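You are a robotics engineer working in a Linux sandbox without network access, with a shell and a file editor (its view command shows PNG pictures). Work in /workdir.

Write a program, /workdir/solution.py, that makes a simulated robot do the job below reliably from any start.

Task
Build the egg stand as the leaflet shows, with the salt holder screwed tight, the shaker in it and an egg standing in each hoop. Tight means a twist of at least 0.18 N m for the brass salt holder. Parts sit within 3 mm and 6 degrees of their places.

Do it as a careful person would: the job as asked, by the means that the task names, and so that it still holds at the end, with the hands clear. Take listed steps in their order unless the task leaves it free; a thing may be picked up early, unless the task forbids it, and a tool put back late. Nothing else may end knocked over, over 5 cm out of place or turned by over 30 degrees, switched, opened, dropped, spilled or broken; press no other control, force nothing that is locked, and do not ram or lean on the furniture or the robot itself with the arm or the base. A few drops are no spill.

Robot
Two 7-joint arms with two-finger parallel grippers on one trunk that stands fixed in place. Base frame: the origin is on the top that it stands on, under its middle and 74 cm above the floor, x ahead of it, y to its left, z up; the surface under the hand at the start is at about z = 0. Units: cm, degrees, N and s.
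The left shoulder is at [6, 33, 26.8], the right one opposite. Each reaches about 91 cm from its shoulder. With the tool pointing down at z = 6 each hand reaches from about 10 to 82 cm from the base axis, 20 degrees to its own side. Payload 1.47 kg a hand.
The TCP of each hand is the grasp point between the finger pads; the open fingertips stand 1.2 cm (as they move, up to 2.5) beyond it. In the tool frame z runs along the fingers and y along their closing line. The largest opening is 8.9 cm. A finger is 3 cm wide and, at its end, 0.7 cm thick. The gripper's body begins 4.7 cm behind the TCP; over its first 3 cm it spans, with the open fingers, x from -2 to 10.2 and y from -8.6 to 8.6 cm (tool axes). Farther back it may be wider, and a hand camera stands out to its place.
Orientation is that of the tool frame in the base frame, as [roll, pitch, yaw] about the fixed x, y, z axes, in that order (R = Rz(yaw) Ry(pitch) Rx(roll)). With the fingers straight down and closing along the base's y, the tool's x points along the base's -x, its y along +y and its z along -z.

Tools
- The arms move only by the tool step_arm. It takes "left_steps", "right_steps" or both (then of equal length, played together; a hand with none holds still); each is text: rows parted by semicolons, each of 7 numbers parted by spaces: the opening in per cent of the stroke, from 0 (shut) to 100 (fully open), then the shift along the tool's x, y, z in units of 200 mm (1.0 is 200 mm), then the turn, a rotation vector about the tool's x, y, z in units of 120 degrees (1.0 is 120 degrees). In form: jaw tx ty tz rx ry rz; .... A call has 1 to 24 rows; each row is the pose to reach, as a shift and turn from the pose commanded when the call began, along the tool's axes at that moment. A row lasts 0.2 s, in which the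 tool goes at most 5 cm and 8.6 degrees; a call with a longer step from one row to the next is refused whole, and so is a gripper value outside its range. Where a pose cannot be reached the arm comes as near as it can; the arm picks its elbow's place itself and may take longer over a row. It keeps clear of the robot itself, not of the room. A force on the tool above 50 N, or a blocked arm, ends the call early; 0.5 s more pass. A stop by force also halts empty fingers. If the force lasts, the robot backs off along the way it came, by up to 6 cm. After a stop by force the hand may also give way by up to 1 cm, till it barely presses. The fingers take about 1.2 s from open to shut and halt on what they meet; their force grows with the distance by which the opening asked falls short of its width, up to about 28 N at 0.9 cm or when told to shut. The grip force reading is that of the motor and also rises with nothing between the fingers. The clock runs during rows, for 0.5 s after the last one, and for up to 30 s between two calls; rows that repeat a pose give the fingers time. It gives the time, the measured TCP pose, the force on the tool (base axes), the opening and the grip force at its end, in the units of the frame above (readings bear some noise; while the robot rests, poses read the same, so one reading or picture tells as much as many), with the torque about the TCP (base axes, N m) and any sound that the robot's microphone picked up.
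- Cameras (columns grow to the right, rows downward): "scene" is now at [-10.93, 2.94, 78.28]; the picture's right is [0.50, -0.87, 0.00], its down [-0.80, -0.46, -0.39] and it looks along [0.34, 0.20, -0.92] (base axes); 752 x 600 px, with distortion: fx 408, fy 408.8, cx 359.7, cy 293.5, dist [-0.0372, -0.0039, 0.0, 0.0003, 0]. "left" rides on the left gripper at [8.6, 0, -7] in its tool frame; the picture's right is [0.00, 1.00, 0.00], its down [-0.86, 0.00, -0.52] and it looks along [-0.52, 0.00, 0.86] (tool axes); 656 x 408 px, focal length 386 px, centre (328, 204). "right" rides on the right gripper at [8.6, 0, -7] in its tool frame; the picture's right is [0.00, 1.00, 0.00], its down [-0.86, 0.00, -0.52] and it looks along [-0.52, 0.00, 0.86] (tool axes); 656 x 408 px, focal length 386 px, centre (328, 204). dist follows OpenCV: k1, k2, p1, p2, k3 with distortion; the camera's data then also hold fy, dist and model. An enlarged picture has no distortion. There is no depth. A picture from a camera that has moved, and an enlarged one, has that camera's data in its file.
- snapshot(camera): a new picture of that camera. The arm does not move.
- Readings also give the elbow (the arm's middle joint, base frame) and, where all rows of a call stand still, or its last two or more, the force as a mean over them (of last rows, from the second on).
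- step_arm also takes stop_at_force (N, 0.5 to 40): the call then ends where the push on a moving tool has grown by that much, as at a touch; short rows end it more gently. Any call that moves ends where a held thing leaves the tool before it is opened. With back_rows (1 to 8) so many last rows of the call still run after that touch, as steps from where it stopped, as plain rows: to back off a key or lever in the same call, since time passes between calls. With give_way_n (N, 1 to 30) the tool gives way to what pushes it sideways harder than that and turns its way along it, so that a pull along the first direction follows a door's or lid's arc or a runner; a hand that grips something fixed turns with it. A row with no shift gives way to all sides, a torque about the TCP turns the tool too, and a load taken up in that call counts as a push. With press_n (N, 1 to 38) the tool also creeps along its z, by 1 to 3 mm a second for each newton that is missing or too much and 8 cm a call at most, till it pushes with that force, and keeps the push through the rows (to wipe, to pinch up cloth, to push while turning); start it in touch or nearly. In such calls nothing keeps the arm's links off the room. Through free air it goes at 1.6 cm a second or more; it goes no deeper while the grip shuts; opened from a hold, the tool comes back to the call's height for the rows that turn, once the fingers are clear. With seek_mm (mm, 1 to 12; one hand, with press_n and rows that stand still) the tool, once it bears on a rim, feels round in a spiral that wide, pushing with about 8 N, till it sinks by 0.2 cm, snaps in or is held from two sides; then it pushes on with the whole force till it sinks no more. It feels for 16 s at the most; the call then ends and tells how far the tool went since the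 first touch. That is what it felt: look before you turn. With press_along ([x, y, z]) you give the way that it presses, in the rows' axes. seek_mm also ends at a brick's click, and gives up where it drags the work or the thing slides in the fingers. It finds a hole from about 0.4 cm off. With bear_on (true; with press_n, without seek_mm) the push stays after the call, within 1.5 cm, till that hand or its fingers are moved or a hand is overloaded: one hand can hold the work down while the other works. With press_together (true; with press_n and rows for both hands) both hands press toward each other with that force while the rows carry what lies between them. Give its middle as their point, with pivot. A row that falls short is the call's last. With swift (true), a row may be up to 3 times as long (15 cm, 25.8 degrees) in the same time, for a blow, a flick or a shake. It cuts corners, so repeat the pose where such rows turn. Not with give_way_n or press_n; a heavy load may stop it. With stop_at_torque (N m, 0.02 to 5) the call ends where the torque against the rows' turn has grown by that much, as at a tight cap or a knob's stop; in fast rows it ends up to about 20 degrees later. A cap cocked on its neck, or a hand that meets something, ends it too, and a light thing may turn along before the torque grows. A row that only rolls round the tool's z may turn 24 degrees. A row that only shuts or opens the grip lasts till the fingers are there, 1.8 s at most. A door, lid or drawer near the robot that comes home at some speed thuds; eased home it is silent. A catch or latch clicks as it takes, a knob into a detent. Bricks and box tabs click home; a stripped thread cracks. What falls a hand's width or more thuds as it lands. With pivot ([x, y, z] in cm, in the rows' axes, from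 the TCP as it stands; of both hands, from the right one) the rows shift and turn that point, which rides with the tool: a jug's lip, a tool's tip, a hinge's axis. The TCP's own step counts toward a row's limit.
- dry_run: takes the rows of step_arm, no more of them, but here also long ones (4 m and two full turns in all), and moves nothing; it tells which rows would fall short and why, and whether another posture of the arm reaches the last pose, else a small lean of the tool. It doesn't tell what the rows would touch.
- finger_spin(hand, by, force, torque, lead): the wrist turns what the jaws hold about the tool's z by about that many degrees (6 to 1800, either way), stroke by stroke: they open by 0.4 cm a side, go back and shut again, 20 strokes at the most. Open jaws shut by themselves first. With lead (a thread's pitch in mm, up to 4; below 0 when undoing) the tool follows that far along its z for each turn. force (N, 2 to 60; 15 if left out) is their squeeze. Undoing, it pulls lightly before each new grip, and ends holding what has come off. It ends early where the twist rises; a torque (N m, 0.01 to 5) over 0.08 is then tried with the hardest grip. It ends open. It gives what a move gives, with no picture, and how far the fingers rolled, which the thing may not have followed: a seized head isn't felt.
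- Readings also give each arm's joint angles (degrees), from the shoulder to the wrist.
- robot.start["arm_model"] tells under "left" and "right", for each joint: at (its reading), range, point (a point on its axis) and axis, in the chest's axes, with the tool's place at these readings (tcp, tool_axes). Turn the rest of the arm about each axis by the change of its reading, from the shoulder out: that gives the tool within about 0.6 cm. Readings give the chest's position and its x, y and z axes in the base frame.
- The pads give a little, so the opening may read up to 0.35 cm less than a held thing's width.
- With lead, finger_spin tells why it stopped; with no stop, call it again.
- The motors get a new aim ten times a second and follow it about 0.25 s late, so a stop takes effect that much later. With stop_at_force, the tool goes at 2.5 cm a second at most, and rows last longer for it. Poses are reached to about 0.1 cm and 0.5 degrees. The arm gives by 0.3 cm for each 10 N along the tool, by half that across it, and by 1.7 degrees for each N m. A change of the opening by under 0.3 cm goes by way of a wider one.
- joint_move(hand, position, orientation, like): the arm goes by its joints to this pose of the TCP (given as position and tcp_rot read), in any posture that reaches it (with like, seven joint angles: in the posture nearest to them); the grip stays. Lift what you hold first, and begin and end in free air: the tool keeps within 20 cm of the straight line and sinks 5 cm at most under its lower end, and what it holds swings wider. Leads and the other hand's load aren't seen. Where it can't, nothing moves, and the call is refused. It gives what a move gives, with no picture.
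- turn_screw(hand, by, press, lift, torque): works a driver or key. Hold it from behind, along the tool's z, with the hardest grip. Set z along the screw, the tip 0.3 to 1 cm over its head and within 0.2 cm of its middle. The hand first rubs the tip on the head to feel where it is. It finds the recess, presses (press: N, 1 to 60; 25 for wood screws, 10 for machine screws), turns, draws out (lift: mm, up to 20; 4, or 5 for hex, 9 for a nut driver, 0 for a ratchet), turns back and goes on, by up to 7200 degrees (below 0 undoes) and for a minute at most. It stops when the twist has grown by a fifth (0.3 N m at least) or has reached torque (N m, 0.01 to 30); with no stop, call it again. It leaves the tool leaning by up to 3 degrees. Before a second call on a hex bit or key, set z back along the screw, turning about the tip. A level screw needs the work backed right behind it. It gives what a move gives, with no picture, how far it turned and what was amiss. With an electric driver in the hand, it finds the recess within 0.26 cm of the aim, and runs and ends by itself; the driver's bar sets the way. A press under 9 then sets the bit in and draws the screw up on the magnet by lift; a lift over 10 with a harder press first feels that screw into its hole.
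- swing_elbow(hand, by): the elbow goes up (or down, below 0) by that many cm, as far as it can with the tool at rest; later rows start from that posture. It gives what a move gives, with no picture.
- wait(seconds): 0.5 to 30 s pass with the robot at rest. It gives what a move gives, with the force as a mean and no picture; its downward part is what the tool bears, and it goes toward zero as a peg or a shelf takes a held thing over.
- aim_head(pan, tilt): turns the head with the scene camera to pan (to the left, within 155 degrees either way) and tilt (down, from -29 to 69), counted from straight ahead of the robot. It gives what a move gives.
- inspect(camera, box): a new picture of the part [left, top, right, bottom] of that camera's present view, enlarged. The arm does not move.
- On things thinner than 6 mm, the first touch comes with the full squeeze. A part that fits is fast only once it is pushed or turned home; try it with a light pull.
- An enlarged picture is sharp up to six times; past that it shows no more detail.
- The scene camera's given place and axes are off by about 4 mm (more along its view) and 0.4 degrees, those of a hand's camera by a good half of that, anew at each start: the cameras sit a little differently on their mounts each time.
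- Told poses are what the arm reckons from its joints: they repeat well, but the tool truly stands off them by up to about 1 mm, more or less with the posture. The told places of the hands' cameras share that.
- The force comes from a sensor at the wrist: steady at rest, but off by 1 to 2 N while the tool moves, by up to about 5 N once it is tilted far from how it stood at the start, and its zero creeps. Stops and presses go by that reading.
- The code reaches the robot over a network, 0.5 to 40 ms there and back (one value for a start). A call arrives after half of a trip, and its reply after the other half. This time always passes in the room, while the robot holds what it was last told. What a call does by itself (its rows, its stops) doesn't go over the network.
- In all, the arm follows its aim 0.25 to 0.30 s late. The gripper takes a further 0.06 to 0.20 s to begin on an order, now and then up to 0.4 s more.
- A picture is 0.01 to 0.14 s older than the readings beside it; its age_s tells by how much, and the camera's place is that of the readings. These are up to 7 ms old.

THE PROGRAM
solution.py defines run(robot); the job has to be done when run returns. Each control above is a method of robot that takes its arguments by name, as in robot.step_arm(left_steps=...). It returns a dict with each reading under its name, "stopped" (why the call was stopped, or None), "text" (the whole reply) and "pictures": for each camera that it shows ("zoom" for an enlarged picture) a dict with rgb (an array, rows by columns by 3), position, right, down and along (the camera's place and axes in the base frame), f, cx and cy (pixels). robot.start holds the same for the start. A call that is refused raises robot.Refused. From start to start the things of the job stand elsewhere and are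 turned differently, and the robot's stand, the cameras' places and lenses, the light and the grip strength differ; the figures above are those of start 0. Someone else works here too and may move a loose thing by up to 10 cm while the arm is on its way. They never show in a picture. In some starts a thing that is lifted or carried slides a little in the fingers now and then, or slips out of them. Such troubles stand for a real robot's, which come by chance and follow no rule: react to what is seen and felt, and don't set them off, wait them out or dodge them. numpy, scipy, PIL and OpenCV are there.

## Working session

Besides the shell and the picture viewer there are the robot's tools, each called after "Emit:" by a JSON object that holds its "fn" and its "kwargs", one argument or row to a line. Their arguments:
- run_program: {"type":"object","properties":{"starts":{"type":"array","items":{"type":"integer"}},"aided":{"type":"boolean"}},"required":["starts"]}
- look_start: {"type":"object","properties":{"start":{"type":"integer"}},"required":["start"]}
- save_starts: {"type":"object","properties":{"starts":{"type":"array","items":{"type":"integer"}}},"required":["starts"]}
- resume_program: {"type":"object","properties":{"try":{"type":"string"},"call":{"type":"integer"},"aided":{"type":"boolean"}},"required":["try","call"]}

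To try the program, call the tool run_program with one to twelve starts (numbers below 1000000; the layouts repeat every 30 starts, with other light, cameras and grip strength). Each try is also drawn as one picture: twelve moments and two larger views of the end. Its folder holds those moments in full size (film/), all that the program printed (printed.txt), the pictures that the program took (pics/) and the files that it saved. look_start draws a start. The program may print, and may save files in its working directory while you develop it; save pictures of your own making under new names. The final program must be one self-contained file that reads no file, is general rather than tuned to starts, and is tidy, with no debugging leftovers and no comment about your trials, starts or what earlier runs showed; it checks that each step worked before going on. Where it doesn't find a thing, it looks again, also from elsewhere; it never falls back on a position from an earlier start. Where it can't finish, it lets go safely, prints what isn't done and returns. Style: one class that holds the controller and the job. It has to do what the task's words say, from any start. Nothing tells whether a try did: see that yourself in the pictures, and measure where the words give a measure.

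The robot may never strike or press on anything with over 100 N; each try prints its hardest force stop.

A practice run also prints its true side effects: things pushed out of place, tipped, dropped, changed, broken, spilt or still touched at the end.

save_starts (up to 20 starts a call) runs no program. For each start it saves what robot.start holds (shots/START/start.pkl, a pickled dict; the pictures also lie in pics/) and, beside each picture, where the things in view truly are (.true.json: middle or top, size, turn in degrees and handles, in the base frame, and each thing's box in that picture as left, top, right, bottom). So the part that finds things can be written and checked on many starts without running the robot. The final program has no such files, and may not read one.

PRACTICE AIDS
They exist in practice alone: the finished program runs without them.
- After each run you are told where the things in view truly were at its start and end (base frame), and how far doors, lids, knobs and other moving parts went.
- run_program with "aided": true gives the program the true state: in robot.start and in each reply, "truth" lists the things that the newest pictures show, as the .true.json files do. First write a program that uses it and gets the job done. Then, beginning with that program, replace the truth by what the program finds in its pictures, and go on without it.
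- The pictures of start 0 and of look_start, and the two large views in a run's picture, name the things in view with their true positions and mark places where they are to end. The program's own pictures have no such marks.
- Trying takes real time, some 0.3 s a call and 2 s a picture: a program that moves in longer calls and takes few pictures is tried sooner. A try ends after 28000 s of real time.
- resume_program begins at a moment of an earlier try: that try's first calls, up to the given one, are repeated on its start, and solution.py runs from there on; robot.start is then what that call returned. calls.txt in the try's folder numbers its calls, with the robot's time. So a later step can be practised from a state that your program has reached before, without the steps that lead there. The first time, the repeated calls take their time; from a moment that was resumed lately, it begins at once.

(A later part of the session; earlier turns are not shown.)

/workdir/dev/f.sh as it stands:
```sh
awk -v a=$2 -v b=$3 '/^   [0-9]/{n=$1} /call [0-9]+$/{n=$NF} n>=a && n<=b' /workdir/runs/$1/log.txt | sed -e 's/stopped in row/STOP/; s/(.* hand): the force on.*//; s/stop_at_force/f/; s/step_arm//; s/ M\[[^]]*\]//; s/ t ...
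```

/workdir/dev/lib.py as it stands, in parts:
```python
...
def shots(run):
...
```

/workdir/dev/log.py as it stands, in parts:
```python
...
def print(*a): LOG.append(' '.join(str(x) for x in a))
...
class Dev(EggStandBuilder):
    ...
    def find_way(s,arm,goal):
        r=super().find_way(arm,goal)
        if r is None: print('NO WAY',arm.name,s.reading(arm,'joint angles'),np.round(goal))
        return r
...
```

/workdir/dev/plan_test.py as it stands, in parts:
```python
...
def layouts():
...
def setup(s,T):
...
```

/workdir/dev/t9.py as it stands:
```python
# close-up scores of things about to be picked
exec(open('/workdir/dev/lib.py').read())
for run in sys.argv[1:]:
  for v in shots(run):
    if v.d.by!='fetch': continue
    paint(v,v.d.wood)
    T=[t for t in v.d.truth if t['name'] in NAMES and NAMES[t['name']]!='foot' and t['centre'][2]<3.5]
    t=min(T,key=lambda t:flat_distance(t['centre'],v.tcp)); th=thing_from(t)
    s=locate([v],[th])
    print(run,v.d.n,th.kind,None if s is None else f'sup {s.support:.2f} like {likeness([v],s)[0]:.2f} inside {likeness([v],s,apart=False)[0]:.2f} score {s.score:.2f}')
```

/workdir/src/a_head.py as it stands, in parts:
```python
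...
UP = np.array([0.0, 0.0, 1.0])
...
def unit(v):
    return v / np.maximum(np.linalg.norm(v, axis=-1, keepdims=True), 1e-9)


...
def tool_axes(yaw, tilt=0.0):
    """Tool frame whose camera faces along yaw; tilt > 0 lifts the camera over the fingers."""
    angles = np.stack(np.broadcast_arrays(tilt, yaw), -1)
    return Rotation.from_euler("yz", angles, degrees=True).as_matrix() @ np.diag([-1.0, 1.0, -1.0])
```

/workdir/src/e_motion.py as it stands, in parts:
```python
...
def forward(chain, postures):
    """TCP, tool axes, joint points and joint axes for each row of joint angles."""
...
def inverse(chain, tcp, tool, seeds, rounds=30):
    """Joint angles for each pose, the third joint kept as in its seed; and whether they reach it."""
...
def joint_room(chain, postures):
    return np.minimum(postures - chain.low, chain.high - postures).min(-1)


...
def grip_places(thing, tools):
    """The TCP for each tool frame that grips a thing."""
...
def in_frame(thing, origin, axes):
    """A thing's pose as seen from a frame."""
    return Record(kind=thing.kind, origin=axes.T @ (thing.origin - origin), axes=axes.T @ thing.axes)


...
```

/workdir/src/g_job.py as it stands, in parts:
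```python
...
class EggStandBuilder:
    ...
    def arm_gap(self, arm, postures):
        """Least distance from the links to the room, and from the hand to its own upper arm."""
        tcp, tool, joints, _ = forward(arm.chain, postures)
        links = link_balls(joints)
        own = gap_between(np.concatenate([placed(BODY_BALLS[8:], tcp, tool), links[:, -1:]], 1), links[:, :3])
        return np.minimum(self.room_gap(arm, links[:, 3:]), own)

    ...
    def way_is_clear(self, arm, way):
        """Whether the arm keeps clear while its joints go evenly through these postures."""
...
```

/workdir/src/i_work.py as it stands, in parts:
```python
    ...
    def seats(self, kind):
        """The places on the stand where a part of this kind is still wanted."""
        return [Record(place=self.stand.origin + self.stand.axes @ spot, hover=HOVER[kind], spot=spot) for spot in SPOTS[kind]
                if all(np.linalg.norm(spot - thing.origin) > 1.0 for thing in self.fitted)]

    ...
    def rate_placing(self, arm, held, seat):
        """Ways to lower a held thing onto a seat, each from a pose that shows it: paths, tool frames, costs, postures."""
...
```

```bash
cd /workdir && grep -v '^   ' runs/016_start17/log.txt | grep -v '^stand\|^grip' | cut -c1-190 | sed 's/  */ /g' | tail -n +3 | head -90
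```

```text
calib left [ 0.14 0.06 -0.03 0.17 -0.16 -0.14] None foot [38.89 27.82 6.47] tilt 0.0 err [-0.01 0.02 -0.03] truetilt 0
noted carri 39,4 0.97 | egg 47,46 0.93 | brass 20,36 0.90 | egg 15,23 0.89 | egg 8,58 0.85 | shake 17,13 0.83 | egg 13,42 0.82 | egg 45,64 0.80 | egg 47,55 0.76 | black 18,6 0.74 | holde 22,
PICK brass stem [20.28 35.9 -0.01] left cost 4.8 tilt 60 yaw 14 q [ 51. 53. -70. 122. 27. 105. 145.] cpu 1.6 call 41
sight True brass stem [20.33 35.81 1.67] tilt 0.0 err [ 0.03 0.11 -0.03] truetilt 0 sup 0.96 score 0.93
CARRY [38.89 27.82 2.23] tilt 60 yaw -60 call 57
Setback: the stand is not where it was.
LOOK AGAIN [38.89 27.82 0.03] call 58
CARRY [33.43 26.01 2.21] tilt 60 yaw 30 call 65
review 1 brass stem [33.46 26.04 3.82] tilt 0.0 err [-0.04 0.04 -0.08] truetilt 0 sup 0.90 score 0.55
PICK carrier [39.21 3.78 -0.13] right cost 1.7 tilt 8 yaw -113 q [ 47. 8. 0. 130. 5. 34. -24.] cpu 0.7 call 79
sight True carrier [39.31 3.82 0.83] tilt 0.0 err [-0.09 0.12 -0.07] truetilt 0 sup 0.88 score 0.94
CARRY [33.45 26.01 5.6 ] tilt 8 yaw -120 call 95
review 1 carrier [33.37 26.07 6.45] tilt 0.0 err [-0.03 0.07 -0.05] truetilt 0 sup 0.89 score 0.94
PICK black stem [18.14 6.2 -0.01] right cost 1.2 tilt 0 yaw -111 q [ 73. -2. 0. 138. -0. 44. 4.] cpu 1.3 call 109
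sight True black stem [18.2 6.21 2.27] tilt 0.0 err [-0.1 0.01 -0.03] truetilt 0 sup 0.78 score 0.68
CARRY [33.39 26.07 7.43] tilt 0 yaw -52 call 122
review 1 black stem [33.34 26.03 9.63] tilt 0.0 err [-0.06 0.13 -0.07] truetilt 0 sup 0.68 score 0.66
PICK holder [21.52 -5.04 -0.01] right cost 2.6 tilt 0 yaw -136 q [ 61. -19. 0. 156. -0. 43. 17.] cpu 0.2 call 140
sight True holder [21.61 -4.94 1.71] tilt 0.0 err [-0.09 0.06 -0.09] truetilt 0 sup 0.85 score 0.89
CARRY [33.34 26.05 11.98] tilt 0 yaw -217 call 153
review 1 holder [33.33 26.01 13.62] tilt 0.1 err [-0.17 0.11 -0.18] truetilt 0 sup 0.89 score 0.87
PICK shaker [16.68 12.56 -0.01] right cost 0.9 tilt 0 yaw -123 q [ 77. 7. 0. 126. -0. 47. 20.] cpu 0.8 call 166
sight True shaker [16.76 12.46 3.14] tilt 0.0 err [-0.14 0.06 -0.06] truetilt 0 sup 0.91 score 0.81
CARRY [33.43 25.96 13.66] tilt -0 yaw -203 call 180
review 1 shaker [33.42 25.92 16.83] tilt 0.3 err [-0.08 0.12 0.03] truetilt 0 sup 0.97 score 0.85
PICK egg [15.05 23.41 0. ] right cost 2.3 tilt -15 yaw -226 q [ 76. 19. 0. 113. 20. 41. 107.] cpu 2.9 call 192
sight True egg [15.03 23.35 2.84] tilt 0.0 err [-0.17 0.15 -0.06] truetilt 0 sup 0.97 score 0.91
CARRY [32.59 19.8 4.83] tilt -15 yaw -248 call 206
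review 1 egg [32.58 19.84 7.71] tilt 1.0 err [-0.02 0.14 0.01] truetilt 0 sup 0.94 score 0.95
PICK egg [46.87 46.32 -0. ] left cost 3.0 tilt -15 yaw -141 q [-21. 15. 0. 116. 5. 64. 15.] cpu 1.9 call 217
sight True egg [46.91 46.27 2.84] tilt 0.0 err [ 0.01 0.07 -0.06] truetilt 0 sup 0.83 score 0.85
CARRY [38.33 22.22 4.76] tilt -15 yaw -203 call 234
review 1 egg [38.38 22.18 7.71] tilt 1.6 err [-0.02 0.08 0.01] truetilt 1 sup 0.90 score 0.91
PICK egg [ 7.54 57.72 0.01] left cost 3.6 tilt -30 yaw -100 q [-84. -0. 0. 135. -2. 75. -3.] cpu 1.3 call 245
sight True egg [ 7.61 57.57 2.82] tilt 0.0 err [ 0.11 0.07 -0.08] truetilt 0 sup 0.94 score 0.90
CARRY [39.27 28.27 4.8 ] tilt -30 yaw -143 call 262
review 1 egg [39.29 28.26 7.79] tilt 1.4 err [0.09 0.06 0.09] truetilt 0 sup 0.93 score 0.88
PICK egg [44.58 64.21 -0.02] left cost 3.9 tilt -15 yaw -157 q [-37. 27. 0. 98. -4. 70. -12.] cpu 2.3 call 273
sight True egg [44.6 64.16 2.83] tilt 0.0 err [-0. -0.04 -0.07] truetilt 0 sup 0.89 score 0.86
CARRY [34.43 32.13 4.84] tilt -15 yaw -158 call 285
REVIEW-BAD 1 egg [34.31 32.11 7.71] tilt 4.4 err [0.01 0.11 0.01] truetilt 4 sup 0.83 score 0.89
REVIEW-BAD 3 egg [34.3 32.09 7.7 ] tilt 4.5 err [-0. 0.09 0. ] truetilt 4 sup 0.94 score 0.96
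PICK egg [34.51 32.15 4.86] left cost 7.0 tilt -30 yaw -89 q [-65. -28. 35. 149. 41. 78. 38.] cpu 2.5 call 302
sight True egg [34.33 32.05 7.68] tilt 4.5 err [ 0.03 0.05 -0.02] truetilt 4 sup 0.83 score 0.81
CARRY [34.38 32.11 4.84] tilt -31 yaw -115 call 314
REVIEW-BAD 1 egg [34.44 32.11 7.77] tilt 1.8 err [0.04 0.11 0.07] truetilt 1 sup 0.75 score 0.83
review 3 egg [34.35 32.09 7.69] tilt 0.5 err [-0.05 0.09 -0.01] truetilt 1 sup 0.92 score 0.95
PICK egg [47.38 55.2 -0.02] left cost 5.7 tilt 15 yaw -19 q [-22. 18. 0. 111. -11. 63. 145.] cpu 2.2 call 331
sight True egg [47.52 55.2 2.81] tilt 0.0 err [ 0.12 -0. -0.09] truetilt 0 sup 0.88 score 0.70
CARRY [27.7 23.68 4.82] tilt 15 yaw -98 call 345
review 1 egg [27.72 23.62 7.58] tilt 2.7 err [-0.08 0.12 -0.12] truetilt 2 sup 0.93 score 0.91
PICK egg [12.99 42.42 0.01] left cost 10.5 tilt 60 yaw -270 q [-150. 39. 70. 134. -13. 93. -146.] cpu 3.0 call 356
sight True egg [13.11 42.29 2.85] tilt 0.0 err [ 0.01 0.09 -0.05] truetilt 0 sup 0.97 score 0.80
CARRY None tilt 60 yaw -270 call 371
CARRY [16.25 18. 0. ] table tilt 60 yaw -68 call 376
PICK egg [16.2 17.99 0. ] left cost 8.1 tilt 60 yaw -75 q [ 7. 56. 70. 114. -32. 113. -148.] cpu 2.5 call 386
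sight True egg [16.2 17.95 2.82] tilt 0.0 err [ 0. 0.15 -0.08] truetilt 0 sup 0.99 score 0.93
CARRY None tilt 60 yaw -75 call 396
CARRY [ 18.5 -26.25 0. ] table tilt 60 yaw 66 call 400
PICK egg [ 18.53 -26.33 0. ] left cost 7.3 tilt -15 yaw -150 q [ 43. 34. 35. 98. -5. 50. 105.] cpu 0.8 call 410
SIGHT refuted egg [ 18.53 -26.33 2.85] tilt 0.0 err [-1.47 -3.53 0.65] truetilt 93
Setback: the egg is not where it was seen.
LOOK AGAIN [ 18.53 -26.33 2.85] call 416
418 REFUSED joint_move it found no way there; nothing moved [ 68. 6. 0. 110. 33. 49. -70.] [ 20. -23. 28.] from [38.0, 8.4, 34.3, 108.2, 11.2, 62.1, 96.8] [18.51, -17.53, 23.95]
424 REFUSED joint_move it found no way there; nothing moved [76. 31. 0. 70. -8. 72. 48.] [ 24. -30. 27.] from [77.1, 25.4, -1.7, 76.2, -8.9, 81.2, 107.1] [24.1, -23.16, 27.09]
425 REFUSED joint_move it found no way there; nothing moved [ 77. 23. 0. 79. -5. 87. 153.] [ 20. -20. 27.] from [77.1, 25.4, -1.7, 76.2, -8.9, 81.2, 107.1] [24.1, -23.16, 27.09]
426 REFUSED joint_move it found no way there; nothing moved [104. 26. -35. 79. 11. 89. 159.] [ 19. -20. 27.] from [77.1, 25.4, -1.7, 76.2, -8.9, 81.2, 107.1] [24.1, -23.16, 27.09]
427 REFUSED joint_move it found no way there; nothing moved [76. 29. 0. 72. -9. 74. 63.] [ 25. -28. 27.] from [77.1, 25.4, -1.7, 76.2, -8.9, 81.2, 107.1] [24.1, -23.16, 27.09]
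428 REFUSED joint_move it found no way there; nothing moved [77. 32. 0. 69. -6. 71. 33.] [ 23. -31. 27.] from [77.1, 25.4, -1.7, 76.2, -8.9, 81.2, 107.1] [24.1, -23.16, 27.09]
noted egg 20,-23 0.79 t93
PICK egg [ 19.41 -25.52 2.3 ] left cost 7.2 tilt -30 yaw -101 q [ 74. 11. 0. 132. 54. 16. 103.] cpu 1.9 call 428
STUDY egg [ 19.97 -22.68 2.18] tilt 92.9 err [-0.03 0.12 -0.02] truetilt 93 score 0.78
PICK egg [ 19.51 -25.48 2.32] left cost 7.2 tilt -30 yaw -99 q [ 75. 11. 0. 133. 54. 15. 105.] cpu 2.0 call 436
sight True egg [ 19.97 -22.71 2.15] tilt 92.9 err [-0.03 0.09 -0.05] truetilt 93 sup 0.94 score 0.66
CARRY None tilt -30 yaw -100 call 448
CARRY [29. -9.5 0. ] table tilt 63 yaw 22 call 451
PICK egg [29.05 -9.53 0. ] left cost 6.4 tilt 15 yaw 0 q [ 54. 18. 0. 111. 14. 60. -134.] cpu 1.3 call 461
sight True egg [29.09 -9.52 2.83] tilt 0.0 err [-0.01 0.08 -0.07] truetilt 1 sup 0.93 score 0.76
NO WAY left [ 51. 18.1 3.7 111.6 12.9 59.5 -132.7] [ -45. -53. 35. 163. 41. 78. -137.]
NO WAY left [ 51. 18.1 3.7 111.6 12.9 59.5 -132.7] [ -46. -60. 35. 166. 45. 79. -124.]
CARRY None tilt 15 yaw 0 call 471
CARRY [29.75 -7.25 0. ] table tilt 15 yaw 6 call 472
PICK egg [29.74 -7.31 0. ] left cost 6.4 tilt 15 yaw 15 q [ 51. 13. 0. 119. 17. 55. -124.] cpu 1.4 call 482
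sight True egg [29.68 -7.32 2.83] tilt 0.0 err [-0.02 0.08 -0.07] truetilt 1 sup 0.96 score 0.78
NO WAY left [ 48.4 12.9 3.3 119.3 15.9 55. -123.2] [ -45. -53. 35. 163. 41. 78. -136.]
NO WAY left [ 48.4 12.9 3.3 119.3 15.9 55. -123.2] [ -46. -59. 35. 166. 44. 79. -124.]
CARRY None tilt 15 yaw 15 call 492
CARRY [30. -6.5 0. ] table tilt 15 yaw 22 call 493
PICK egg [30.01 -6.54 0. ] left cost 6.4 tilt 15 yaw 30 q [ 50. 9. 0. 125. 19. 50. -113.] cpu 1.0 call 503
sight True egg [29.96 -6.56 2.84] tilt 0.0 err [-0.04 0.14 -0.06] truetilt 2 sup 0.96 score 0.83
```

```bash
cd /workdir && grep -v '^   ' runs/016_start17/log.txt | grep -v '^stand\|^grip' | cut -c1-170 | sed 's/  */ /g' | tail -n +93 | grep -v "^NO WAY" | head -70; bash dev/f.sh 016_start17 400 416
```

```text
CARRY None tilt 15 yaw 30 call 513
CARRY [30. -5.5 0. ] table tilt 15 yaw 37 call 514
PICK egg [30.02 -5.52 -0. ] left cost 6.4 tilt 15 yaw 45 q [ 50. 5. 0. 132. 22. 44. -101.] cpu 1.0 call 524
sight True egg [30.03 -5.58 2.84] tilt 0.0 err [ 0.03 0.12 -0.06] truetilt 3 sup 0.93 score 0.82
CARRY None tilt 15 yaw 45 call 534
CARRY [30. -4. 0.] table tilt 15 yaw 37 call 535
PICK egg [30.01 -4.03 0. ] left cost 6.4 tilt 15 yaw 30 q [ 48. 6. 0. 129. 19. 50. -115.] cpu 1.1 call 545
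sight True egg [29.99 -4.08 2.84] tilt 0.0 err [-0.01 0.12 -0.06] truetilt 3 sup 0.98 score 0.85
CARRY None tilt 15 yaw 30 call 555
CARRY [30. -3. 0.] table tilt 15 yaw 22 call 556
PICK egg [29.99 -3.05 0. ] left cost 6.4 tilt 15 yaw 30 q [ 48. 5. 0. 131. 19. 50. -116.] cpu 1.3 call 566
sight True egg [29.99 -3.08 2.85] tilt 0.0 err [-0.01 0.12 -0.05] truetilt 2 sup 0.97 score 0.83
CARRY None tilt 15 yaw 30 call 576
CARRY [30. -2. 0.] table tilt 15 yaw 22 call 577
PICK egg [30. -1.98 0. ] left cost 6.4 tilt 15 yaw 15 q [ 47. 7. 0. 128. 16. 54. -129.] cpu 1.1 call 587
sight True egg [29.95 -2.07 2.84] tilt 0.0 err [-0.05 0.13 -0.06] truetilt 3 sup 0.97 score 0.81
CARRY None tilt 15 yaw 15 call 597
CARRY [30. -1.5 0. ] table tilt 15 yaw 21 call 598
PICK egg [30.02 -1.51 0. ] left cost 6.4 tilt 15 yaw 15 q [ 47. 6. 0. 128. 16. 54. -129.] cpu 1.1 call 608
sight True egg [29.97 -1.61 2.85] tilt 0.0 err [-0.03 0.09 -0.05] truetilt 3 sup 0.97 score 0.84
CARRY None tilt 15 yaw 15 call 618
CARRY [30. -1. 0.] table tilt 15 yaw 22 call 619
PICK egg [30.01 -1.02 0. ] left cost 6.4 tilt 15 yaw 15 q [ 46. 5. 0. 129. 16. 54. -129.] cpu 1.1 call 629
sight True egg [29.99 -1.04 2.84] tilt 0.0 err [-0.01 0.16 -0.06] truetilt 3 sup 0.98 score 0.82
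CARRY None tilt 15 yaw 15 call 640
CARRY [30. -0.5 0. ] table tilt 15 yaw 6 call 641
PICK egg [30.02 -0.54 0. ] left cost 6.4 tilt 15 yaw 15 q [ 46. 5. 0. 130. 16. 54. -130.] cpu 1.1 call 651
sight True egg [29.98 -0.61 2.85] tilt 0.0 err [-0.02 0.09 0.05] truetilt 4 sup 0.99 score 0.82
CARRY None tilt 15 yaw 15 call 661
CARRY [30. 0. 0.] table tilt 15 yaw 7 call 662
PICK egg [29.95 -0.02 0. ] left cost 6.4 tilt 15 yaw 0 q [ 47. 7. 0. 127. 13. 58. -141.] cpu 1.6 call 672
sight True egg [30. -0.09 2.84] tilt 0.0 err [0. 0.11 0.04] truetilt 6 sup 0.97 score 0.84
CARRY None tilt 15 yaw -0 call 682
CARRY [30. 0. 0.] table tilt 15 yaw 6 call 683
PICK egg [30.02 -0.04 -0. ] left cost 6.4 tilt 15 yaw 15 q [ 45. 4. 0. 130. 16. 54. -130.] cpu 1.6 call 693
SIGHT refuted egg [30.02 -0.04 2.85] tilt 0.0 err [-3.88 -0.24 0.65] truetilt 87
Setback: the egg is not where it was seen.
LOOK AGAIN [30.02 -0.04 2.85] call 696
noted egg 34,0 0.91 t93
PICK egg [31.61 -1.55 2.27] left cost 8.8 tilt 45 yaw 39 q [ 21. 20. 0. 117. 40. 74. -142.] cpu 1.1 call 702
STUDY egg [33.81 0.28 2.18] tilt 88.2 err [-0.09 0.08 -0.02] truetilt 87 score 0.77
PICK egg [31.64 -1.56 2.1 ] left cost 6.7 tilt 45 yaw 40 q [ 21. 19. 0. 118. 40. 73. -142.] cpu 3.5 call 708
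sight True egg [33.85 0.29 2.2 ] tilt 88.2 err [-0.05 0.09 -0. ] truetilt 87 sup 0.98 score 0.93
CARRY None tilt 45 yaw 39 call 719
CARRY [30. 5.25 0. ] table tilt -43 yaw 52 call 721
PICK egg [30.03 5.21 0. ] left cost 6.7 tilt -15 yaw -225 q [ 48. 5. 0. 129. 1. 62. 3.] cpu 1.6 call 731
sight True egg [29.93 5.08 2.83] tilt 0.0 err [-0.07 0.08 -0.07] truetilt 1 sup 0.96 score 0.94
CARRY [28.63 29.79 4.83] tilt -15 yaw -98 call 744
REVIEW-BAD 1 egg [28.57 29.72 7.67] tilt 5.6 err [-0.03 0.12 -0.03] truetilt 5 sup 0.80 score 0.90
REVIEW-BAD 3 egg [28.6 29.74 7.67] tilt 5.9 err [ 0. 0.14 -0.03] truetilt 5 sup 0.91 score 0.88
PICK egg [28.69 30.02 4.84] left cost 12.0 tilt 15 yaw 88 q [ -51. -57. 35. 162. 41. 82. -135.] cpu 2.8 call 764
sight True egg [28.58 29.73 7.67] tilt 5.9 err [-0.02 0.13 -0.03] truetilt 5 sup 0.86 score 0.91
Setback: the hand met something on its way to the egg.
LOOK AGAIN [28.58 29.73 7.67] call 774
review 3 egg [28.57 29.7 7.56] tilt 3.4 err [-0.03 0.1 -0.14] truetilt 5 sup 0.91 score 0.94
noted 
review 4 shaker [33.54 25.92 16.83] tilt 0.5 err [0.04 0.12 0.03] truetilt 0 sup 0.76 score 0.81
review 4 egg [32.6 19.83 7.68] tilt 2.1 err [ 0. 0.03 -0.02] truetilt 0 sup 0.85 score 0.78
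REVIEW-BAD 4 egg [38.36 22.16 7.68] tilt 4.0 err [-0.04 0.06 -0.02] truetilt 1 sup 0.83 score 0.86
review 4 egg [39.27 28.25 7.66] tilt 2.8 err [ 0.07 0.05 -0.04] truetilt 1 sup 0.92 score 0.92
review 4 egg [34.4 32.09 7.67] tilt 1.2 err [-0. 0.09 -0.03] truetilt 1 sup 0.89 score 0.93
review 4 egg [27.74 23.64 7.69] tilt 3.2 err [-0.06 0.14 -0.01] truetilt 2 sup 0.93 score 0.84
REVIEW-BAD 4 egg [28.61 29.77 7.71] tilt 4.5 err [0.01 0.17 0.01] truetilt 5 sup 0.84 score 0.84
PICK egg [38.53 22.05 4.83] left cost 4.8 tilt 15 yaw 27 q [ 11. -8. 0. 135. 10. 66. -147.] cpu 1.9 call 790
sight True egg [38.38 22.16 7.66] tilt 4.0 err [-0.02 0.06 -0.04] truetilt 1 sup 0.94 score 0.97
CARRY [38.36 22.12 4.83] tilt 17 yaw 21 call 802
review 1 egg [38.42 22.14 7.66] tilt 2.3 err [ 0.02 0.04 -0.04] truetilt 3 sup 0.91 score 0.95
PICK egg [28.68 29.98 4.87] left cost 11.7 tilt -15 yaw -95 q [-50. -55. 35. 161. 41. 82. 43.] cpu 2.8 call 813
sight True egg [28.66 29.74 7.73] tilt 4.5 err [0.06 0.14 0.03] truetilt 5 sup 0.90 score 0.81
CARRY [28.67 29.83 4.85] tilt -19 yaw -99 call 827
CARRY [ 18.5 -26.25 0. ] table tilt 60 yaw 66 call 400
grip egg [ 20.5 -21.44 9.72] tilt 0.3 err [-0.1 0.16 -0.18] tt 1 moved [-0.21 0.03 -0.14] turned 0.0 True
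 402 t770 l {'f': 6.0} p[18.86, -25.43, 11.03] F[0.3, -0.3, 0.0] w4.36 g7.8 
 403 t773 l {'f': 5.0} p[18.94, -25.41, 5.51] F[0.4, -0.1, 0.0] w4.36 g8.4 
grip egg [ 18.55 -26.27 4.4 ] tilt 0.2 err [-0.05 0.13 -0.1 ] tt 1 moved [ 0.02 -0.01 -0.02] turned 0.0 True
 405 t774 l {'f': 5.0} p[18.93, -25.41, 5.51] F[0.4, -0.3, 0.2] w4.36 g8.7 
 406 t775 wait l {'seconds': 0.5} p[18.93, -25.41, 5.51] F[0.36, -0.34, 0.28] w4.36 g8.2 
 407 t779 l {'f': 2.0} p[18.92, -25.47, 3.82] F[0.3, -0.4, 0.8] w4.36 g8.3 STOP 19 
 408 t781 l p[18.87, -25.38, 3.85] F[0.46, -0.45, 0.56] w5.15 g0.0 
 409 t782 l p[18.84, -25.46, 10.96] F[0.3, -0.2, 0.6] w5.15 g0.1 
 410 t783 l p[20.93, -20.59, 12.83] F[0.4, -0.3, 0.5] w5.15 g0.0 
PICK egg [ 18.53 -26.33 0. ] left cost 7.3 tilt -15 yaw -150 q [ 43. 34. 35. 98. -5. 50. 105.] cpu 0.8 call 410
 411 t785 l p[20.9, -20.64, 12.81] F[0.4, -0.24, 0.47] w6.04 g0.1 
SIGHT refuted egg [ 18.53 -26.33 2.85] tilt 0.0 err [-1.47 -3.53 0.65] tt 93
Setback: the egg is not where it was seen.
LOOK AGAIN [ 18.53 -26.33 2.85] call 416
418 REFUSED joint_move it found no way there; nothing moved [ 68. 6. 0. 110. 33. 49. -70.] [ 20. -23. 28.] from [38.0, 8.4, 34.3, 108.2, 11.2, 62.1, 96.8] [18.51, -17.53,
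424 REFUSED joint_move it found no way there; nothing moved [76. 31. 0. 70. -8. 72. 48.] [ 24. -30. 27.] from [77.1, 25.4, -1.7, 76.2, -8.9, 81.2, 107.1] [24.1, -23.16, 2
425 REFUSED joint_move it found no way there; nothing moved [ 77. 23. 0. 79. -5. 87. 153.] [ 20. -20. 27.] from [77.1, 25.4, -1.7, 76.2, -8.9, 81.2, 107.1] [24.1, -23.16,
426 REFUSED joint_move it found no way there; nothing moved [104. 26. -35. 79. 11. 89. 159.] [ 19. -20. 27.] from [77.1, 25.4, -1.7, 76.2, -8.9, 81.2, 107.1] [24.1, -23.1
427 REFUSED joint_move it found no way there; nothing moved [76. 29. 0. 72. -9. 74. 63.] [ 25. -28. 27.] from [77.1, 25.4, -1.7, 76.2, -8.9, 81.2, 107.1] [24.1, -23.16, 2
428 REFUSED joint_move it found no way there; nothing moved [77. 32. 0. 69. -6. 71. 33.] [ 23. -31. 27.] from [77.1, 25.4, -1.7, 76.2, -8.9, 81.2, 107.1] [24.1, -23.16, 2
noted egg 20,-23 0.79 t93
```

```bash
cd /workdir && cat src/e_motion.py; ls runs/016_start17 runs/016_start17/film
```

```text
# ---------------------------------------------------------------- the arms

FULL_OPENING = 8.89
SIDE = {"left": 1.0, "right": -1.0}
WRIST_BACK = 24.7


def arm_chain(model, chest):
    axes = unit(np.array(model["axis"], float))
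    low, high = np.array(model["range"], float).T
    return Record(at=np.array(model["at"], float), low=low, high=high, points=np.array(model["point"]) + chest,
                  axes=axes, cross=np.array([np.cross(np.eye(3), a) for a in axes]),
                  tcp=np.array(model["tcp"]) + chest,
                  tool=Rotation.from_matrix(np.array(model["tool_axes"]).T).as_matrix())


def forward(chain, postures):
    """TCP, tool axes, joint points and joint axes for each row of joint angles."""
    change = np.radians(np.atleast_2d(postures) - chain.at)[..., None, None]
    rot, shift = np.tile(np.eye(3), (len(change), 1, 1)), np.zeros((len(change), 3))
    points, axes = [], []
    for j, k in enumerate(chain.cross):
        points.append(rot @ chain.points[j] + shift)
        axes.append(rot @ chain.axes[j])
        rot = rot @ (np.eye(3) + np.sin(change[:, j]) * k + (1 - np.cos(change[:, j])) * (k @ k))
        shift = points[-1] - rot @ chain.points[j]
    return rot @ chain.tcp + shift, rot @ chain.tool, np.stack(points, 1), np.stack(axes, 1)


def inverse(chain, tcp, tool, seeds, rounds=30):
    """Joint angles for each pose, the third joint kept as in its seed; and whether they reach it."""
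    q, free = np.array(np.atleast_2d(seeds), float), [0, 1, 3, 4, 5, 6]
    for _ in range(rounds):
        place, axes, points, hinges = forward(chain, q)
        twist = Rotation.from_matrix(tool @ axes.transpose(0, 2, 1)).as_rotvec()
        miss = np.concatenate([tcp - place, 20 * twist], 1)
        slope = np.concatenate([np.cross(hinges, place[:, None] - points), 20 * hinges], 2)[:, free]
        step = np.linalg.solve(slope @ slope.transpose(0, 2, 1) + 2 * np.eye(6), slope @ miss[..., None])[..., 0]
        q[:, free] += np.degrees(step * np.minimum(1, 0.4 / np.abs(step).max(1).clip(1e-9))[:, None])
    return q, np.linalg.norm(miss, axis=1) < 0.1


def postures_for(chain, tcp, tool, swivel):
    """Elbow-up postures for these poses, with the upper arm rolled by swivel."""
    wrist = tcp - WRIST_BACK * tool[:, :, 2]
    out = bearing(wrist - chain.points[0])
    seeds = np.tile([0.0, 0.0, 0.0, 110.0, 0.0, 70.0, 0.0], (len(tcp), 1))
    sense = np.sign(chain.axes[0, 2])
    seeds[:, 0], seeds[:, 2] = sense * out - swivel, swivel
    seeds[:, 6] = -sense * wrap(bearing(tool[:, :, 1]) + 90 - out)
    q, reached = inverse(chain, tcp, tool, seeds)
    q[:, [0, 4, 6]] = wrap(q[:, [0, 4, 6]])
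    return q, reached


def joint_room(chain, postures):
    return np.minimum(postures - chain.low, chain.high - postures).min(-1)


# Balls (x, y, z, radius in the tool frame) that cover the gripper's body, its camera and the box opposite.
BODY_BALLS = np.array(
    [(x, y, -6.2, 1.6) for x in (-0.7, 1.2) for y in (-3.8, -1.3, 1.3, 3.8)]
    + [(0.2, y, -9.3, 3.1) for y in (-2.4, 0.0, 2.4)] + [(0.0, y, -12.8, 3.9) for y in (-1.3, 1.3)]
    + [(0.0, 0.0, -17.5, 4.6), (0.0, 0.0, -22.5, 5.0), (0.0, -4.8, -15.5, 1.5)]
    + [(9.1, 0.0, -8.0, 2.0), (7.0, 0.0, -9.8, 1.1), (5.2, 0.0, -11.0, 1.1)]
    + [(-4.6, y, z, 1.75) for y in (-1.1, 1.1) for z in (-9.3, -11.2)])


def hand_balls(width):
    """Balls that cover the whole hand at this opening."""
    tip, gap = fingertip(width), width / 2
    balls = []
    for side in (1, -1):
        balls += [(x, side * (gap + 0.35), tip - z, 0.37) for x in (-1.25, 0, 1.25) for z in (0.37, 1.2, 2.3, 3.5)]
        balls += [(x, side * (gap + 0.75), tip - z, 0.68) for x in (-0.3, 0.3) for z in (1.55, 2.6)]
        balls += [(x, side * (gap + 1.0), tip - 4.5, 1.1) for x in (-0.6, 0.6)]
        balls += [(0, side * (gap + 2.6), tip - 6.0, 1.1), (0, side * (gap + 3.6), tip - 7.4, 1.4)]
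    return np.concatenate([balls, BODY_BALLS])


def placed(balls, tcp, tool):
    """Balls given in the tool frame, for each of many tool poses."""
    centres = tcp[:, None] + balls[:, :3] @ tool.transpose(0, 2, 1)
    return np.concatenate([centres, np.broadcast_to(balls[:, 3:], centres.shape[:2] + (1,))], -1)


def link_balls(points):
    """Balls that cover an arm from the shoulder (the first) to the wrist (the last)."""
    shoulder, upper, elbow, wrist = (points[:, j] for j in (1, 2, 3, 5))
    chain = [(shoulder, 9.5), (0.6 * shoulder + 0.4 * upper, 7.0), (0.3 * shoulder + 0.7 * upper, 6.5), (elbow, 9.5)]
    chain += [(elbow + t * (wrist - elbow), 7.5) for t in (0.25, 0.5, 0.75)] + [(wrist, 7.0)]
    return np.stack([np.concatenate([p, np.full((len(p), 1), r)], 1) for p, r in chain], 1)


def gap_between(a, b):
    """Least distance between two sets of balls, for each pose."""
    apart = np.linalg.norm(a[:, :, None, :3] - b[:, None, :, :3], axis=-1)
    return (apart - a[:, :, None, 3] - b[:, None, :, 3]).min((1, 2))


# ---------------------------------------------------------------- what stands in the way

def column(place, radius, top, bottom=-5.0, rounding=0.0):
    return (place[0], place[1], radius, bottom, top, rounding)


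def robot_columns():
    """The two arms' bases, and the mast that carries the scene camera."""
    mast = [column((0.0, 0.0), 5.0, 4.8), column((0.0, 0.0), 4.6, 7.5), column((0.0, 0.0), 3.6, 12.0),
            column((5.0, 0.0), 3.2, 12.0, 9.0), column((6.8, 1.3), 1.7, 12.0, 9.0), column((6.8, -1.3), 1.7, 12.0, 9.0),
            column((-7.5, 0.0), 4.5, 14.0, 8.5)]
    mast += [column((1.0 - 0.155 * z, 0.0), 3.2, z + 8, z) for z in range(12, 70, 8)]
    bases = [column(place + [x, 0, 0], radius, top) for place in SHOULDERS
             for x, radius, top in ((0, 6.4, 1.5), (0, 5.2, 22.0), (-7, 3.8, 8.0))]
    return mast + bases


def thing_columns(thing):
    part, z = PARTS[thing.kind], thing.origin[2]
    if thing.kind == "foot":
        return [column(thing.origin, radius, z + top) for radius, top in ((6.75, 1.0), (5.2, 1.6), (3.2, 2.2), (0.4, ROD_TOP))]
    if thing.kind == "carrier":
        hoops = thing.origin + HOOP_PLACES @ thing.axes.T
        return [column(thing.origin, 1.3, z + part.height)] + [column(p, HOOP_OUTER, p[2] + HOOP_HEIGHT) for p in hoops]
    if thing.kind == "egg":
        return [column(p, r, p[2] + r, rounding=r) for *p, r in thing_balls(thing)]
    if tilt_of(thing) < 10.0:
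        return [column(thing.origin, part.radius, z + part.height)]
    return [column(p, r, p[2] + r, rounding=r / 2) for *p, r in thing_balls(thing)]


def thing_balls(thing):
    """Balls that about cover a part."""
    part = PARTS[thing.kind]
    if thing.kind == "carrier":
        balls = [(*place, HOOP_OUTER) for place in HOOP_PLACES] + [(0, 0, 0.9, 1.6)]
    elif thing.kind == "egg":
        balls = [(0, 0, 2.3, 2.25), (0, 0, 3.85, 1.85)]
    else:
        balls = [(0, 0, t * part.height, 1.1 * part.radius) for t in (0.2, 0.5, 0.8)]
    return placed(np.array(balls, float), thing.origin[None], thing.axes[None])[0]


def column_gap(balls, columns):
    """Least distance from the balls of each pose to upright, rounded cylinders."""
    least = np.full(len(balls), 99.0)
    low, high = (balls[..., :3] - balls[..., 3:]).min((0, 1)) - 4, (balls[..., :3] + balls[..., 3:]).max((0, 1)) + 4
    for x, y, radius, bottom, top, rounding in columns:
        if top < low[2] or not (low[0] - radius < x < high[0] + radius and low[1] - radius < y < high[1] + radius):
            continue
        out = np.hypot(balls[..., 0] - x, balls[..., 1] - y) - radius + rounding
        over = np.maximum(balls[..., 2] - top, bottom - balls[..., 2]) + rounding
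        gap = np.hypot(out.clip(0), over.clip(0)) + np.minimum(np.maximum(out, over), 0) - rounding
        least = np.minimum(least, (gap - balls[..., 3]).min(1))
    return least


def leaflet_gap(balls, leaflet):
    """Least distance from the balls of each pose to the leaflet, a wedge behind its lower front edge."""
    back, side, z = np.moveaxis((balls[..., :3] - leaflet.origin) @ leaflet.axes, -1, 0)
    face = (z * LEAFLET_LEAN - back * LEAFLET_HEIGHT) / math.hypot(LEAFLET_LEAN, LEAFLET_HEIGHT)
    section = np.maximum(np.maximum(face, -back), np.maximum(z - LEAFLET_HEIGHT, back - LEAFLET_DEPTH))
    beside = np.abs(side) - LEAFLET_WIDTH / 2
    gap = np.hypot(section.clip(0), beside.clip(0)) + np.minimum(np.maximum(section, beside), 0)
    return (gap - balls[..., 3]).min(1)


# ---------------------------------------------------------------- grips

# at: the grip's height on the part; width: the part's there; clear: how far the fingers stay above its
# underside; squeeze: by how much the opening asked falls short of the width.
GRIPS = {
    "brass stem": Record(at=2.2, width=2.4, clear=0.6, squeeze=0.8),
    "carrier": Record(at=1.4, width=2.6, clear=0.75, squeeze=1.0),
    "black stem": Record(at=3.0, width=2.4, clear=0.6, squeeze=0.8),
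    "holder": Record(at=2.5, width=4.1, clear=1.3, squeeze=0.8),
    "shaker": Record(at=3.6, width=3.2, clear=2.4, squeeze=0.6),
    "egg": Record(at=2.65, width=4.4, clear=1.3, squeeze=0.45),
}
OVERLAP, PAD_HALF = 1.0, 1.6


def grip_frames(thing):
    """The tool frames in which the fingers can close on a thing."""
    axis = thing.axes[:, 2]
    yaws, tilts = bearing(axis) + np.arange(0.0, 360.0, 15.0), (-30.0, -15.0, 0.0, 15.0, 30.0, 45.0, 60.0)
    if thing.kind == "carrier":
        yaws, tilts = bearing(thing.axes[:, 0]) + np.arange(30.0, 360.0, 60.0), (-8.0, 0.0, 8.0)
    tools = tool_axes(*(a.ravel() for a in np.meshgrid(yaws, tilts)))
    return tools[np.abs(tools[:, :, 1] @ axis) < (0.4 if thing.kind == "egg" else 0.15)]


def grip_places(thing, tools):
    """The TCP for each tool frame that grips a thing."""
    grip, axis = GRIPS[thing.kind], thing.axes[:, 2]
    ends = thing.origin + grip.at * axis + OVERLAP * tools[:, :, 2]
    for way, least in ((axis, axis @ thing.origin + grip.clear), (UP, 0.25)):
        lowest = ends @ way - PAD_HALF * np.abs(tools[:, :, 0] @ way)
        ends = ends + (least - lowest).clip(0)[:, None] * way
    return ends - fingertip(grip.width) * tools[:, :, 2]


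def approach_paths(tcps, tools, rise=6.5):
    """Ways in to grips: along the fingers, and the last bit straight down."""
    near, back = tcps + 1.5 * UP, tools[:, :, 2] * (rise / np.minimum(tools[:, 2:, 2], -0.7))
    return np.stack([near + back, near + back * 2 / 3, near + back / 3, near, tcps], 1)


def in_frame(thing, origin, axes):
    """A thing's pose as seen from a frame."""
    return Record(kind=thing.kind, origin=axes.T @ (thing.origin - origin), axes=axes.T @ thing.axes)


def from_frame(thing, origin, axes):
    return Record(kind=thing.kind, origin=origin + axes @ thing.origin, axes=axes @ thing.axes)


def aimed_shift(tcps, tools, target):
    """The level shift, of 5 cm at most, that brings a target to the middle of the hand camera's view."""
    eyes, along = tcps + tools @ CAMERA_PLACE, tools @ CAMERA_AXES[:, 2]
    shift = target - eyes - along * (target[2] - eyes[:, 2:]) / np.minimum(along[:, 2:], -0.1)
    return unit(shift * [1, 1, 0]) * np.minimum(flat_distance(shift, np.zeros(3)), 5.0)[:, None]


def upright_frames(held, yaw):
    """The tool frames that hold a gripped thing upright."""
    level = tool_axes(yaw)
    tool = shortest_turn(level @ held.axes[:, 2], UP) @ level
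    return turn(np.arange(0.0, 360.0, 15.0)[:, None] * UP) @ tool


def steepness(held):
    """The angle between a gripped thing's axis and the way back along the fingers."""
    return float(angle_between(held.axes[:, 2], -UP))


def footing(held):
    """The frame on which a gripped thing can rest on the table: its own, or one on its side."""
    if steepness(held) < 65.0:
        return held
    up = unit(np.cross(held.axes[:, 2], np.cross(held.axes[:, 2], UP + [1e-3, 0.0, 0.0])))
    return Record(kind=held.kind, origin=middle_of(held) - PARTS[held.kind].radius * up, axes=shortest_turn(UP, up))


def on_rod(thing, stand):
    return flat_distance(thing.origin, stand.origin) < 0.8 and 1.5 < thing.origin[2] < ROD_TOP


def grip_suits(held):
    """Whether a part can go on the stand in this grip; the holder must lie along the axis that the wrist turns."""
    if held.kind == "holder":
        return steepness(held) < 3.5 and flat_distance(held.origin, np.zeros(3)) < 0.3
    return steepness(held) < 100.0
runs/016_start17:
calls.txt
film
film.png
log.txt
pics
printed.txt
shots.pkl
solution.py

runs/016_start17/film:
00_0s.png
01_58s.png
02_109s.png
03_154s.png
04_222s.png
05_391s.png
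06_484s.png
07_666s.png
08_912s.png
09_1124s.png
10_1314s.png
11_1518s.png
```

```bash
cd /workdir && sed -i 's/^    t=min(T,key/    if not T: continue\n    t=min(T,key/' dev/t9.py && python3 dev/t9.py 014_start7 016_start4 016_start6 016_start8 016_start9 016_start10 016_start12 016_start13 016_start14 016_start15 016_start16 016_start17 016_start18 > /tmp/t9.txt; wc -l /tmp/t9.txt; grep None /tmp/t9.txt; awk '$NF!="None" && $NF<0.62' /tmp/t9.txt; echo; awk '$NF!="None"{for(i=1;i<=NF;i++) if($i=="sup" && $(i+1)<0.75) print}' /tmp/t9.txt; grep -h -B1 -A1 "SIGHT" runs/01[46]*/log.txt | cut -c1-150 | grep SIGHT; cat dev/plan_test.py
```

```text
191 /tmp/t9.txt
014_start7 252 egg None
016_start4 327 egg None
016_start8 182 egg None
016_start10 49 egg None
016_start12 160 shaker None
016_start13 108 holder None
016_start13 162 egg None
016_start17 306 egg None
016_start18 270 egg None
016_start18 299 egg None
016_start6 103 black stem sup 0.41 like 0.83 inside 0.86 score 0.53
016_start8 206 shaker sup 0.80 like 0.56 inside 0.89 score 0.50
016_start9 187 holder sup 0.44 like 0.87 inside 0.88 score 0.58
016_start9 199 holder sup 0.35 like 0.76 inside 0.76 score 0.45
016_start9 309 egg sup 0.27 like 0.00 inside 0.00 score 0.00
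016_start15 75 brass stem sup 0.26 like 0.59 inside 0.68 score 0.30
016_start15 85 brass stem sup 0.25 like 0.61 inside 0.67 score 0.30
016_start15 95 brass stem sup 0.98 like 0.62 inside 0.66 score 0.61
016_start17 416 egg sup 0.46 like 0.90 inside 0.91 score 0.61
016_start17 696 egg sup 0.21 like 0.43 inside 0.70 score 0.20
016_start17 712 egg sup 0.26 like 0.50 inside 0.76 score 0.26
016_start18 376 egg sup 0.17 like 0.50 inside 0.70 score 0.21

014_start7 345 egg sup 0.67 like 0.94 inside 0.94 score 0.77
016_start6 103 black stem sup 0.41 like 0.83 inside 0.86 score 0.53
016_start8 86 carrier sup 0.60 like 0.90 inside 0.95 score 0.70
016_start8 97 carrier sup 0.63 like 0.90 inside 0.95 score 0.72
016_start9 187 holder sup 0.44 like 0.87 inside 0.88 score 0.58
016_start9 199 holder sup 0.35 like 0.76 inside 0.76 score 0.45
016_start9 309 egg sup 0.27 like 0.00 inside 0.00 score 0.00
016_start10 105 black stem sup 0.73 like 0.78 inside 0.90 score 0.67
016_start10 145 holder sup 0.73 like 0.95 inside 0.95 score 0.81
016_start15 75 brass stem sup 0.26 like 0.59 inside 0.68 score 0.30
016_start15 85 brass stem sup 0.25 like 0.61 inside 0.67 score 0.30
016_start17 416 egg sup 0.46 like 0.90 inside 0.91 score 0.61
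016_start17 696 egg sup 0.21 like 0.43 inside 0.70 score 0.20
016_start17 712 egg sup 0.26 like 0.50 inside 0.76 score 0.26
016_start18 239 egg sup 0.73 like 0.90 inside 0.99 score 0.78
016_start18 376 egg sup 0.17 like 0.50 inside 0.70 score 0.21
SIGHT refuted shaker [29.88 -1.03  3.17] tilt 0.0 err [ 6.48 -4.13 -0.03] truetilt 0
SIGHT refuted brass stem [ 45.24 -52.56   1.7 ] tilt 0.0 err [0.04 0.04 0.  ] truetilt 0
SIGHT refuted brass stem [ 45.2  -52.53   1.72] tilt 0.0 err [0.   0.07 0.02] truetilt 0
SIGHT refuted brass stem [ 45.2  -52.54   1.71] tilt 0.0 err [-0.    0.06  0.01] truetilt 0
SIGHT refuted egg [ 18.53 -26.33   2.85] tilt 0.0 err [-1.47 -3.53  0.65] truetilt 93
SIGHT refuted egg [30.02 -0.04  2.85] tilt 0.0 err [-3.88 -0.24  0.65] truetilt 87
SIGHT refuted black stem [32.47 49.72  2.3 ] tilt 0.0 err [ 6.07 40.82 -0.  ] truetilt 0
exec(open('dev/lib.py').read())
exec(compile(''.join(open(f).read() for f in sorted(glob.glob('src/[g-z]_*.py'))),'job','exec'))
import time
def layouts():
    S={s%30:T for s,vs,T,d in surveys()}
    for s in range(30):
        T=S.get(s)
        if T is None:
            T=[]
            for f in glob.glob(f'shots/{s}/pics/*.true.json'):
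                d=json.load(open(f)); d=d if isinstance(d,list) else d['things']
                for t in d:
                    if not any(u['name']==t['name'] and flat_distance(u['centre'],t['centre'])<1 for u in T): T.append(t)
        yield s,T
def setup(s,T):
    st=pickle.load(open(f'shots/{s}/start.pkl','rb')); b=EggStandBuilder(Record(start=st))
    th=[Record(**vars(thing_from(t)),score=1.0) for t in T if t['name'] in NAMES]; b.stand=[t for t in th if t.kind=='foot'][0]; b.loose=[t for t in th if t.kind!='foot']
    L=[t for t in T if t['name']=='egg stand leaflet'][0]; b.leaflet=Record(origin=np.array([*L['centre'][:2],0])-9.65*heading(L['yaw']+90.),axes=turn((L['yaw']+90.)*UP))
    b.to_tall[:]=50
    cl=np.zeros(MAP.shape[:2],bool)
    for t in T:
        if t['name'] not in NAMES and 'leaflet' not in t['name']:
            q=(MAP-t['centre'])@turn(t['yaw']*UP); cl|=(abs(q[...,0])<t['size'][0]/2)&(abs(q[...,1])<t['size'][1]/2)
    b.to_clutter=MAP_CELL*ndimage.distance_transform_edt(~cl)
    for a in b.arms:
        sd=SIDE[a.name]; q,_=postures_for(a.chain,np.array([[21.,sd*75,40]]),tool_axes(np.array([-20.*sd])),0); b.now[a.name+'_joint angles']=q[0]; b.now[a.name+'_width']=8.89
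    return b
if __name__=='__main__':
  only=[int(a) for a in sys.argv[1:]]
  for s,T in layouts():
    if only and s not in only: continue
    b=setup(s,T); out=[]; t0=time.time()
    for k in SPOTS:
        while b.wanted(k) and any(t.kind==k for t in b.loose):
            try: p=b.choose(k)
            except RuntimeError: out.append(f'{k[:5]}:NONE'); b.loose=[t for t in b.loose if t.kind!=k]; continue
            tl=np.degrees(np.arcsin(-p.tool[2,0])); seats=b.seats(k); c=[b.rate_placing(p.arm,p.held,x)[2].min() if grip_suits(p.held) else np.inf for x in seats]
            out.append(f'{k[:3]}{p.arm.name[0].upper()}{p.cost:.1f}'+(f't{tl:.0f}' if abs(tl)>1 else '')+('' if np.isfinite(min(c)) else 'VIA'))
            b.loose=[t for t in b.loose if t is not p.thing]; b.fitted.append(Record(kind=k,origin=seats[np.argmin(c)].spot,axes=np.eye(3)))
    print(s,f'{time.time()-t0:.0f}s',' '.join(out),flush=True)
```

```bash
cd /workdir && cat > dev/ed.py <<'EOF'
def sub(path, old, new, count=1):
    path='/workdir/src/'+path; s=open(path).read()
    assert s.count(old)>=1, ('missing', old[:60]); assert count!=1 or s.count(old)==1, ('many', old[:60])
    open(path,'w').write(s.replace(old,new))
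def between(path, start, end, new):
    path='/workdir/src/'+path; s=open(path).read()
    a=s.index(start); b=s.index(end,a+1); assert s.count(start)==1
    open(path,'w').write(s[:a]+new+s[b:])
EOF
cat > dev/t20.py <<'EOF'
exec(open('dev/plan_test.py').read().split("if __name__")[0])
V=[v for v in shots('016_start17') if v.d.n>=461][0]
T=dict(layouts())[17]; b=setup(17,T); b.stand=V.d.stand; b.fitted=V.d.fitted; b.loose=[]; b.leaflet=Record(**V.d.leaflet)
arm=b.arms[0]; b.now['left_joint angles']=np.array([51.,18.1,3.7,111.6,12.9,59.5,-132.7]); b.now['left_width']=4.36
arm.held=[v for v in shots('016_start17') if v.d.n>=473][0].d.held
print(arm.chain.low,arm.chain.high)
goal=np.array([-45.,-53,35,163,41,78,-137]); print(b.find_way(arm,goal))
tcp,tool,_,_=forward(arm.chain,goal); print(tcp, b.arm_gap(arm,goal))
out = unit((tcp - arm.chain.points[0]) * [1, 1, 0])
for a,z in [(0, 5), (0, 11), (0, 18), (0, 27), (8, 3), (8, 12), (-8, 12), (-8, 22), (12, 27), (-16, 30)]:
    q,ok=inverse(arm.chain,tcp+a*out+z*UP,tool,goal); print(a,z,q.round(),ok,joint_room(arm.chain,q),b.way_is_clear(arm,[goal,q[0]]),b.arm_gap(arm,q))
s=b.seats('egg')[0]
for arm in b.arms:
  for tl in (-30,-15,0,15,30,45,60):
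    tool=tool_axes(0.,tl); th=Record(kind='egg',origin=np.zeros(3),axes=np.eye(3)); held=in_frame(th,grip_places(th,tool[None])[0],tool)
    p,t,c,q=b.rate_placing(arm,held,s); i=c.argmin(); print(arm.name,tl,round(c[i],1),q[i].round(),np.isfinite(c).sum())
EOF
python3 dev/t20.py
```

```text
[-175. -116. -175.   -3. -175.  -95. -175.] [175. 118. 175. 181. 175. 178. 175.]
None
[[28.825 30.489 15.67 ]] [3.458]
0 5 [[ -54.  -60.   35.  156.   40.   91. -140.]] [ True] [25.104] True [-0.106]
0 11 [[ -68.  -65.   35.  146.   40.  107. -146.]] [ True] [28.781] True [-2.981]
0 18 [[ -94.  -73.   35.  130.   41.  130. -162.]] [False] [12.715] False [3.463]
0 27 [[ -83.  -53.   35.  115.   36.  126. -145.]] [False] [30.174] False [4.306]
8 3 [[ -42.  -33.   35.  148.   35.   70. -127.]] [ True] [32.739] False [13.666]
8 12 [[ -51.  -40.   35.  136.   34.   88. -128.]] [ True] [44.95] False [17.782]
-8 12 [[ -79.  -75.   35.  149.   35.  119. -161.]] [False] [14.477] False [-3.002]
-8 22 [[ -79.  -60.   35.  131.   31.  124. -151.]] [False] [23.605] False [0.522]
12 27 [[ -55.  -27.   35.  104.   29.  106. -117.]] [ True] [57.982] False [27.698]
-16 30 [[-121.  -62.   35.  112.    7.  151. -203.]] [False] [-27.833] True [14.835]
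left -30 6.4 [-71. -47.  35. 162.  46.  87.  32.] 1
left -15 5.5 [-55. -47.  35. 161.  38.  76.  36.] 2
left 0 inf [0. 0. 0. 0. 0. 0. 0.] 0
left 15 5.5 [ -45.  -53.   35.  163.   41.   78. -136.] 2
left 30 6.4 [ -67.  -50.   35.  163.   48.   88. -144.] 1
left 45 5.7 [ -44.  -26.    0.  160.   35.   80. -144.] 2
left 60 5.6 [ -60.  -22.    0.  165.   43.   86. -151.] 2
right -30 inf [0. 0. 0. 0. 0. 0. 0.] 0
right -15 inf [0. 0. 0. 0. 0. 0. 0.] 0
right 0 inf [0. 0. 0. 0. 0. 0. 0.] 0
right 15 inf [0. 0. 0. 0. 0. 0. 0.] 0
right 30 inf [0. 0. 0. 0. 0. 0. 0.] 0
right 45 inf [0. 0. 0. 0. 0. 0. 0.] 0
right 60 inf [0. 0. 0. 0. 0. 0. 0.] 0
```

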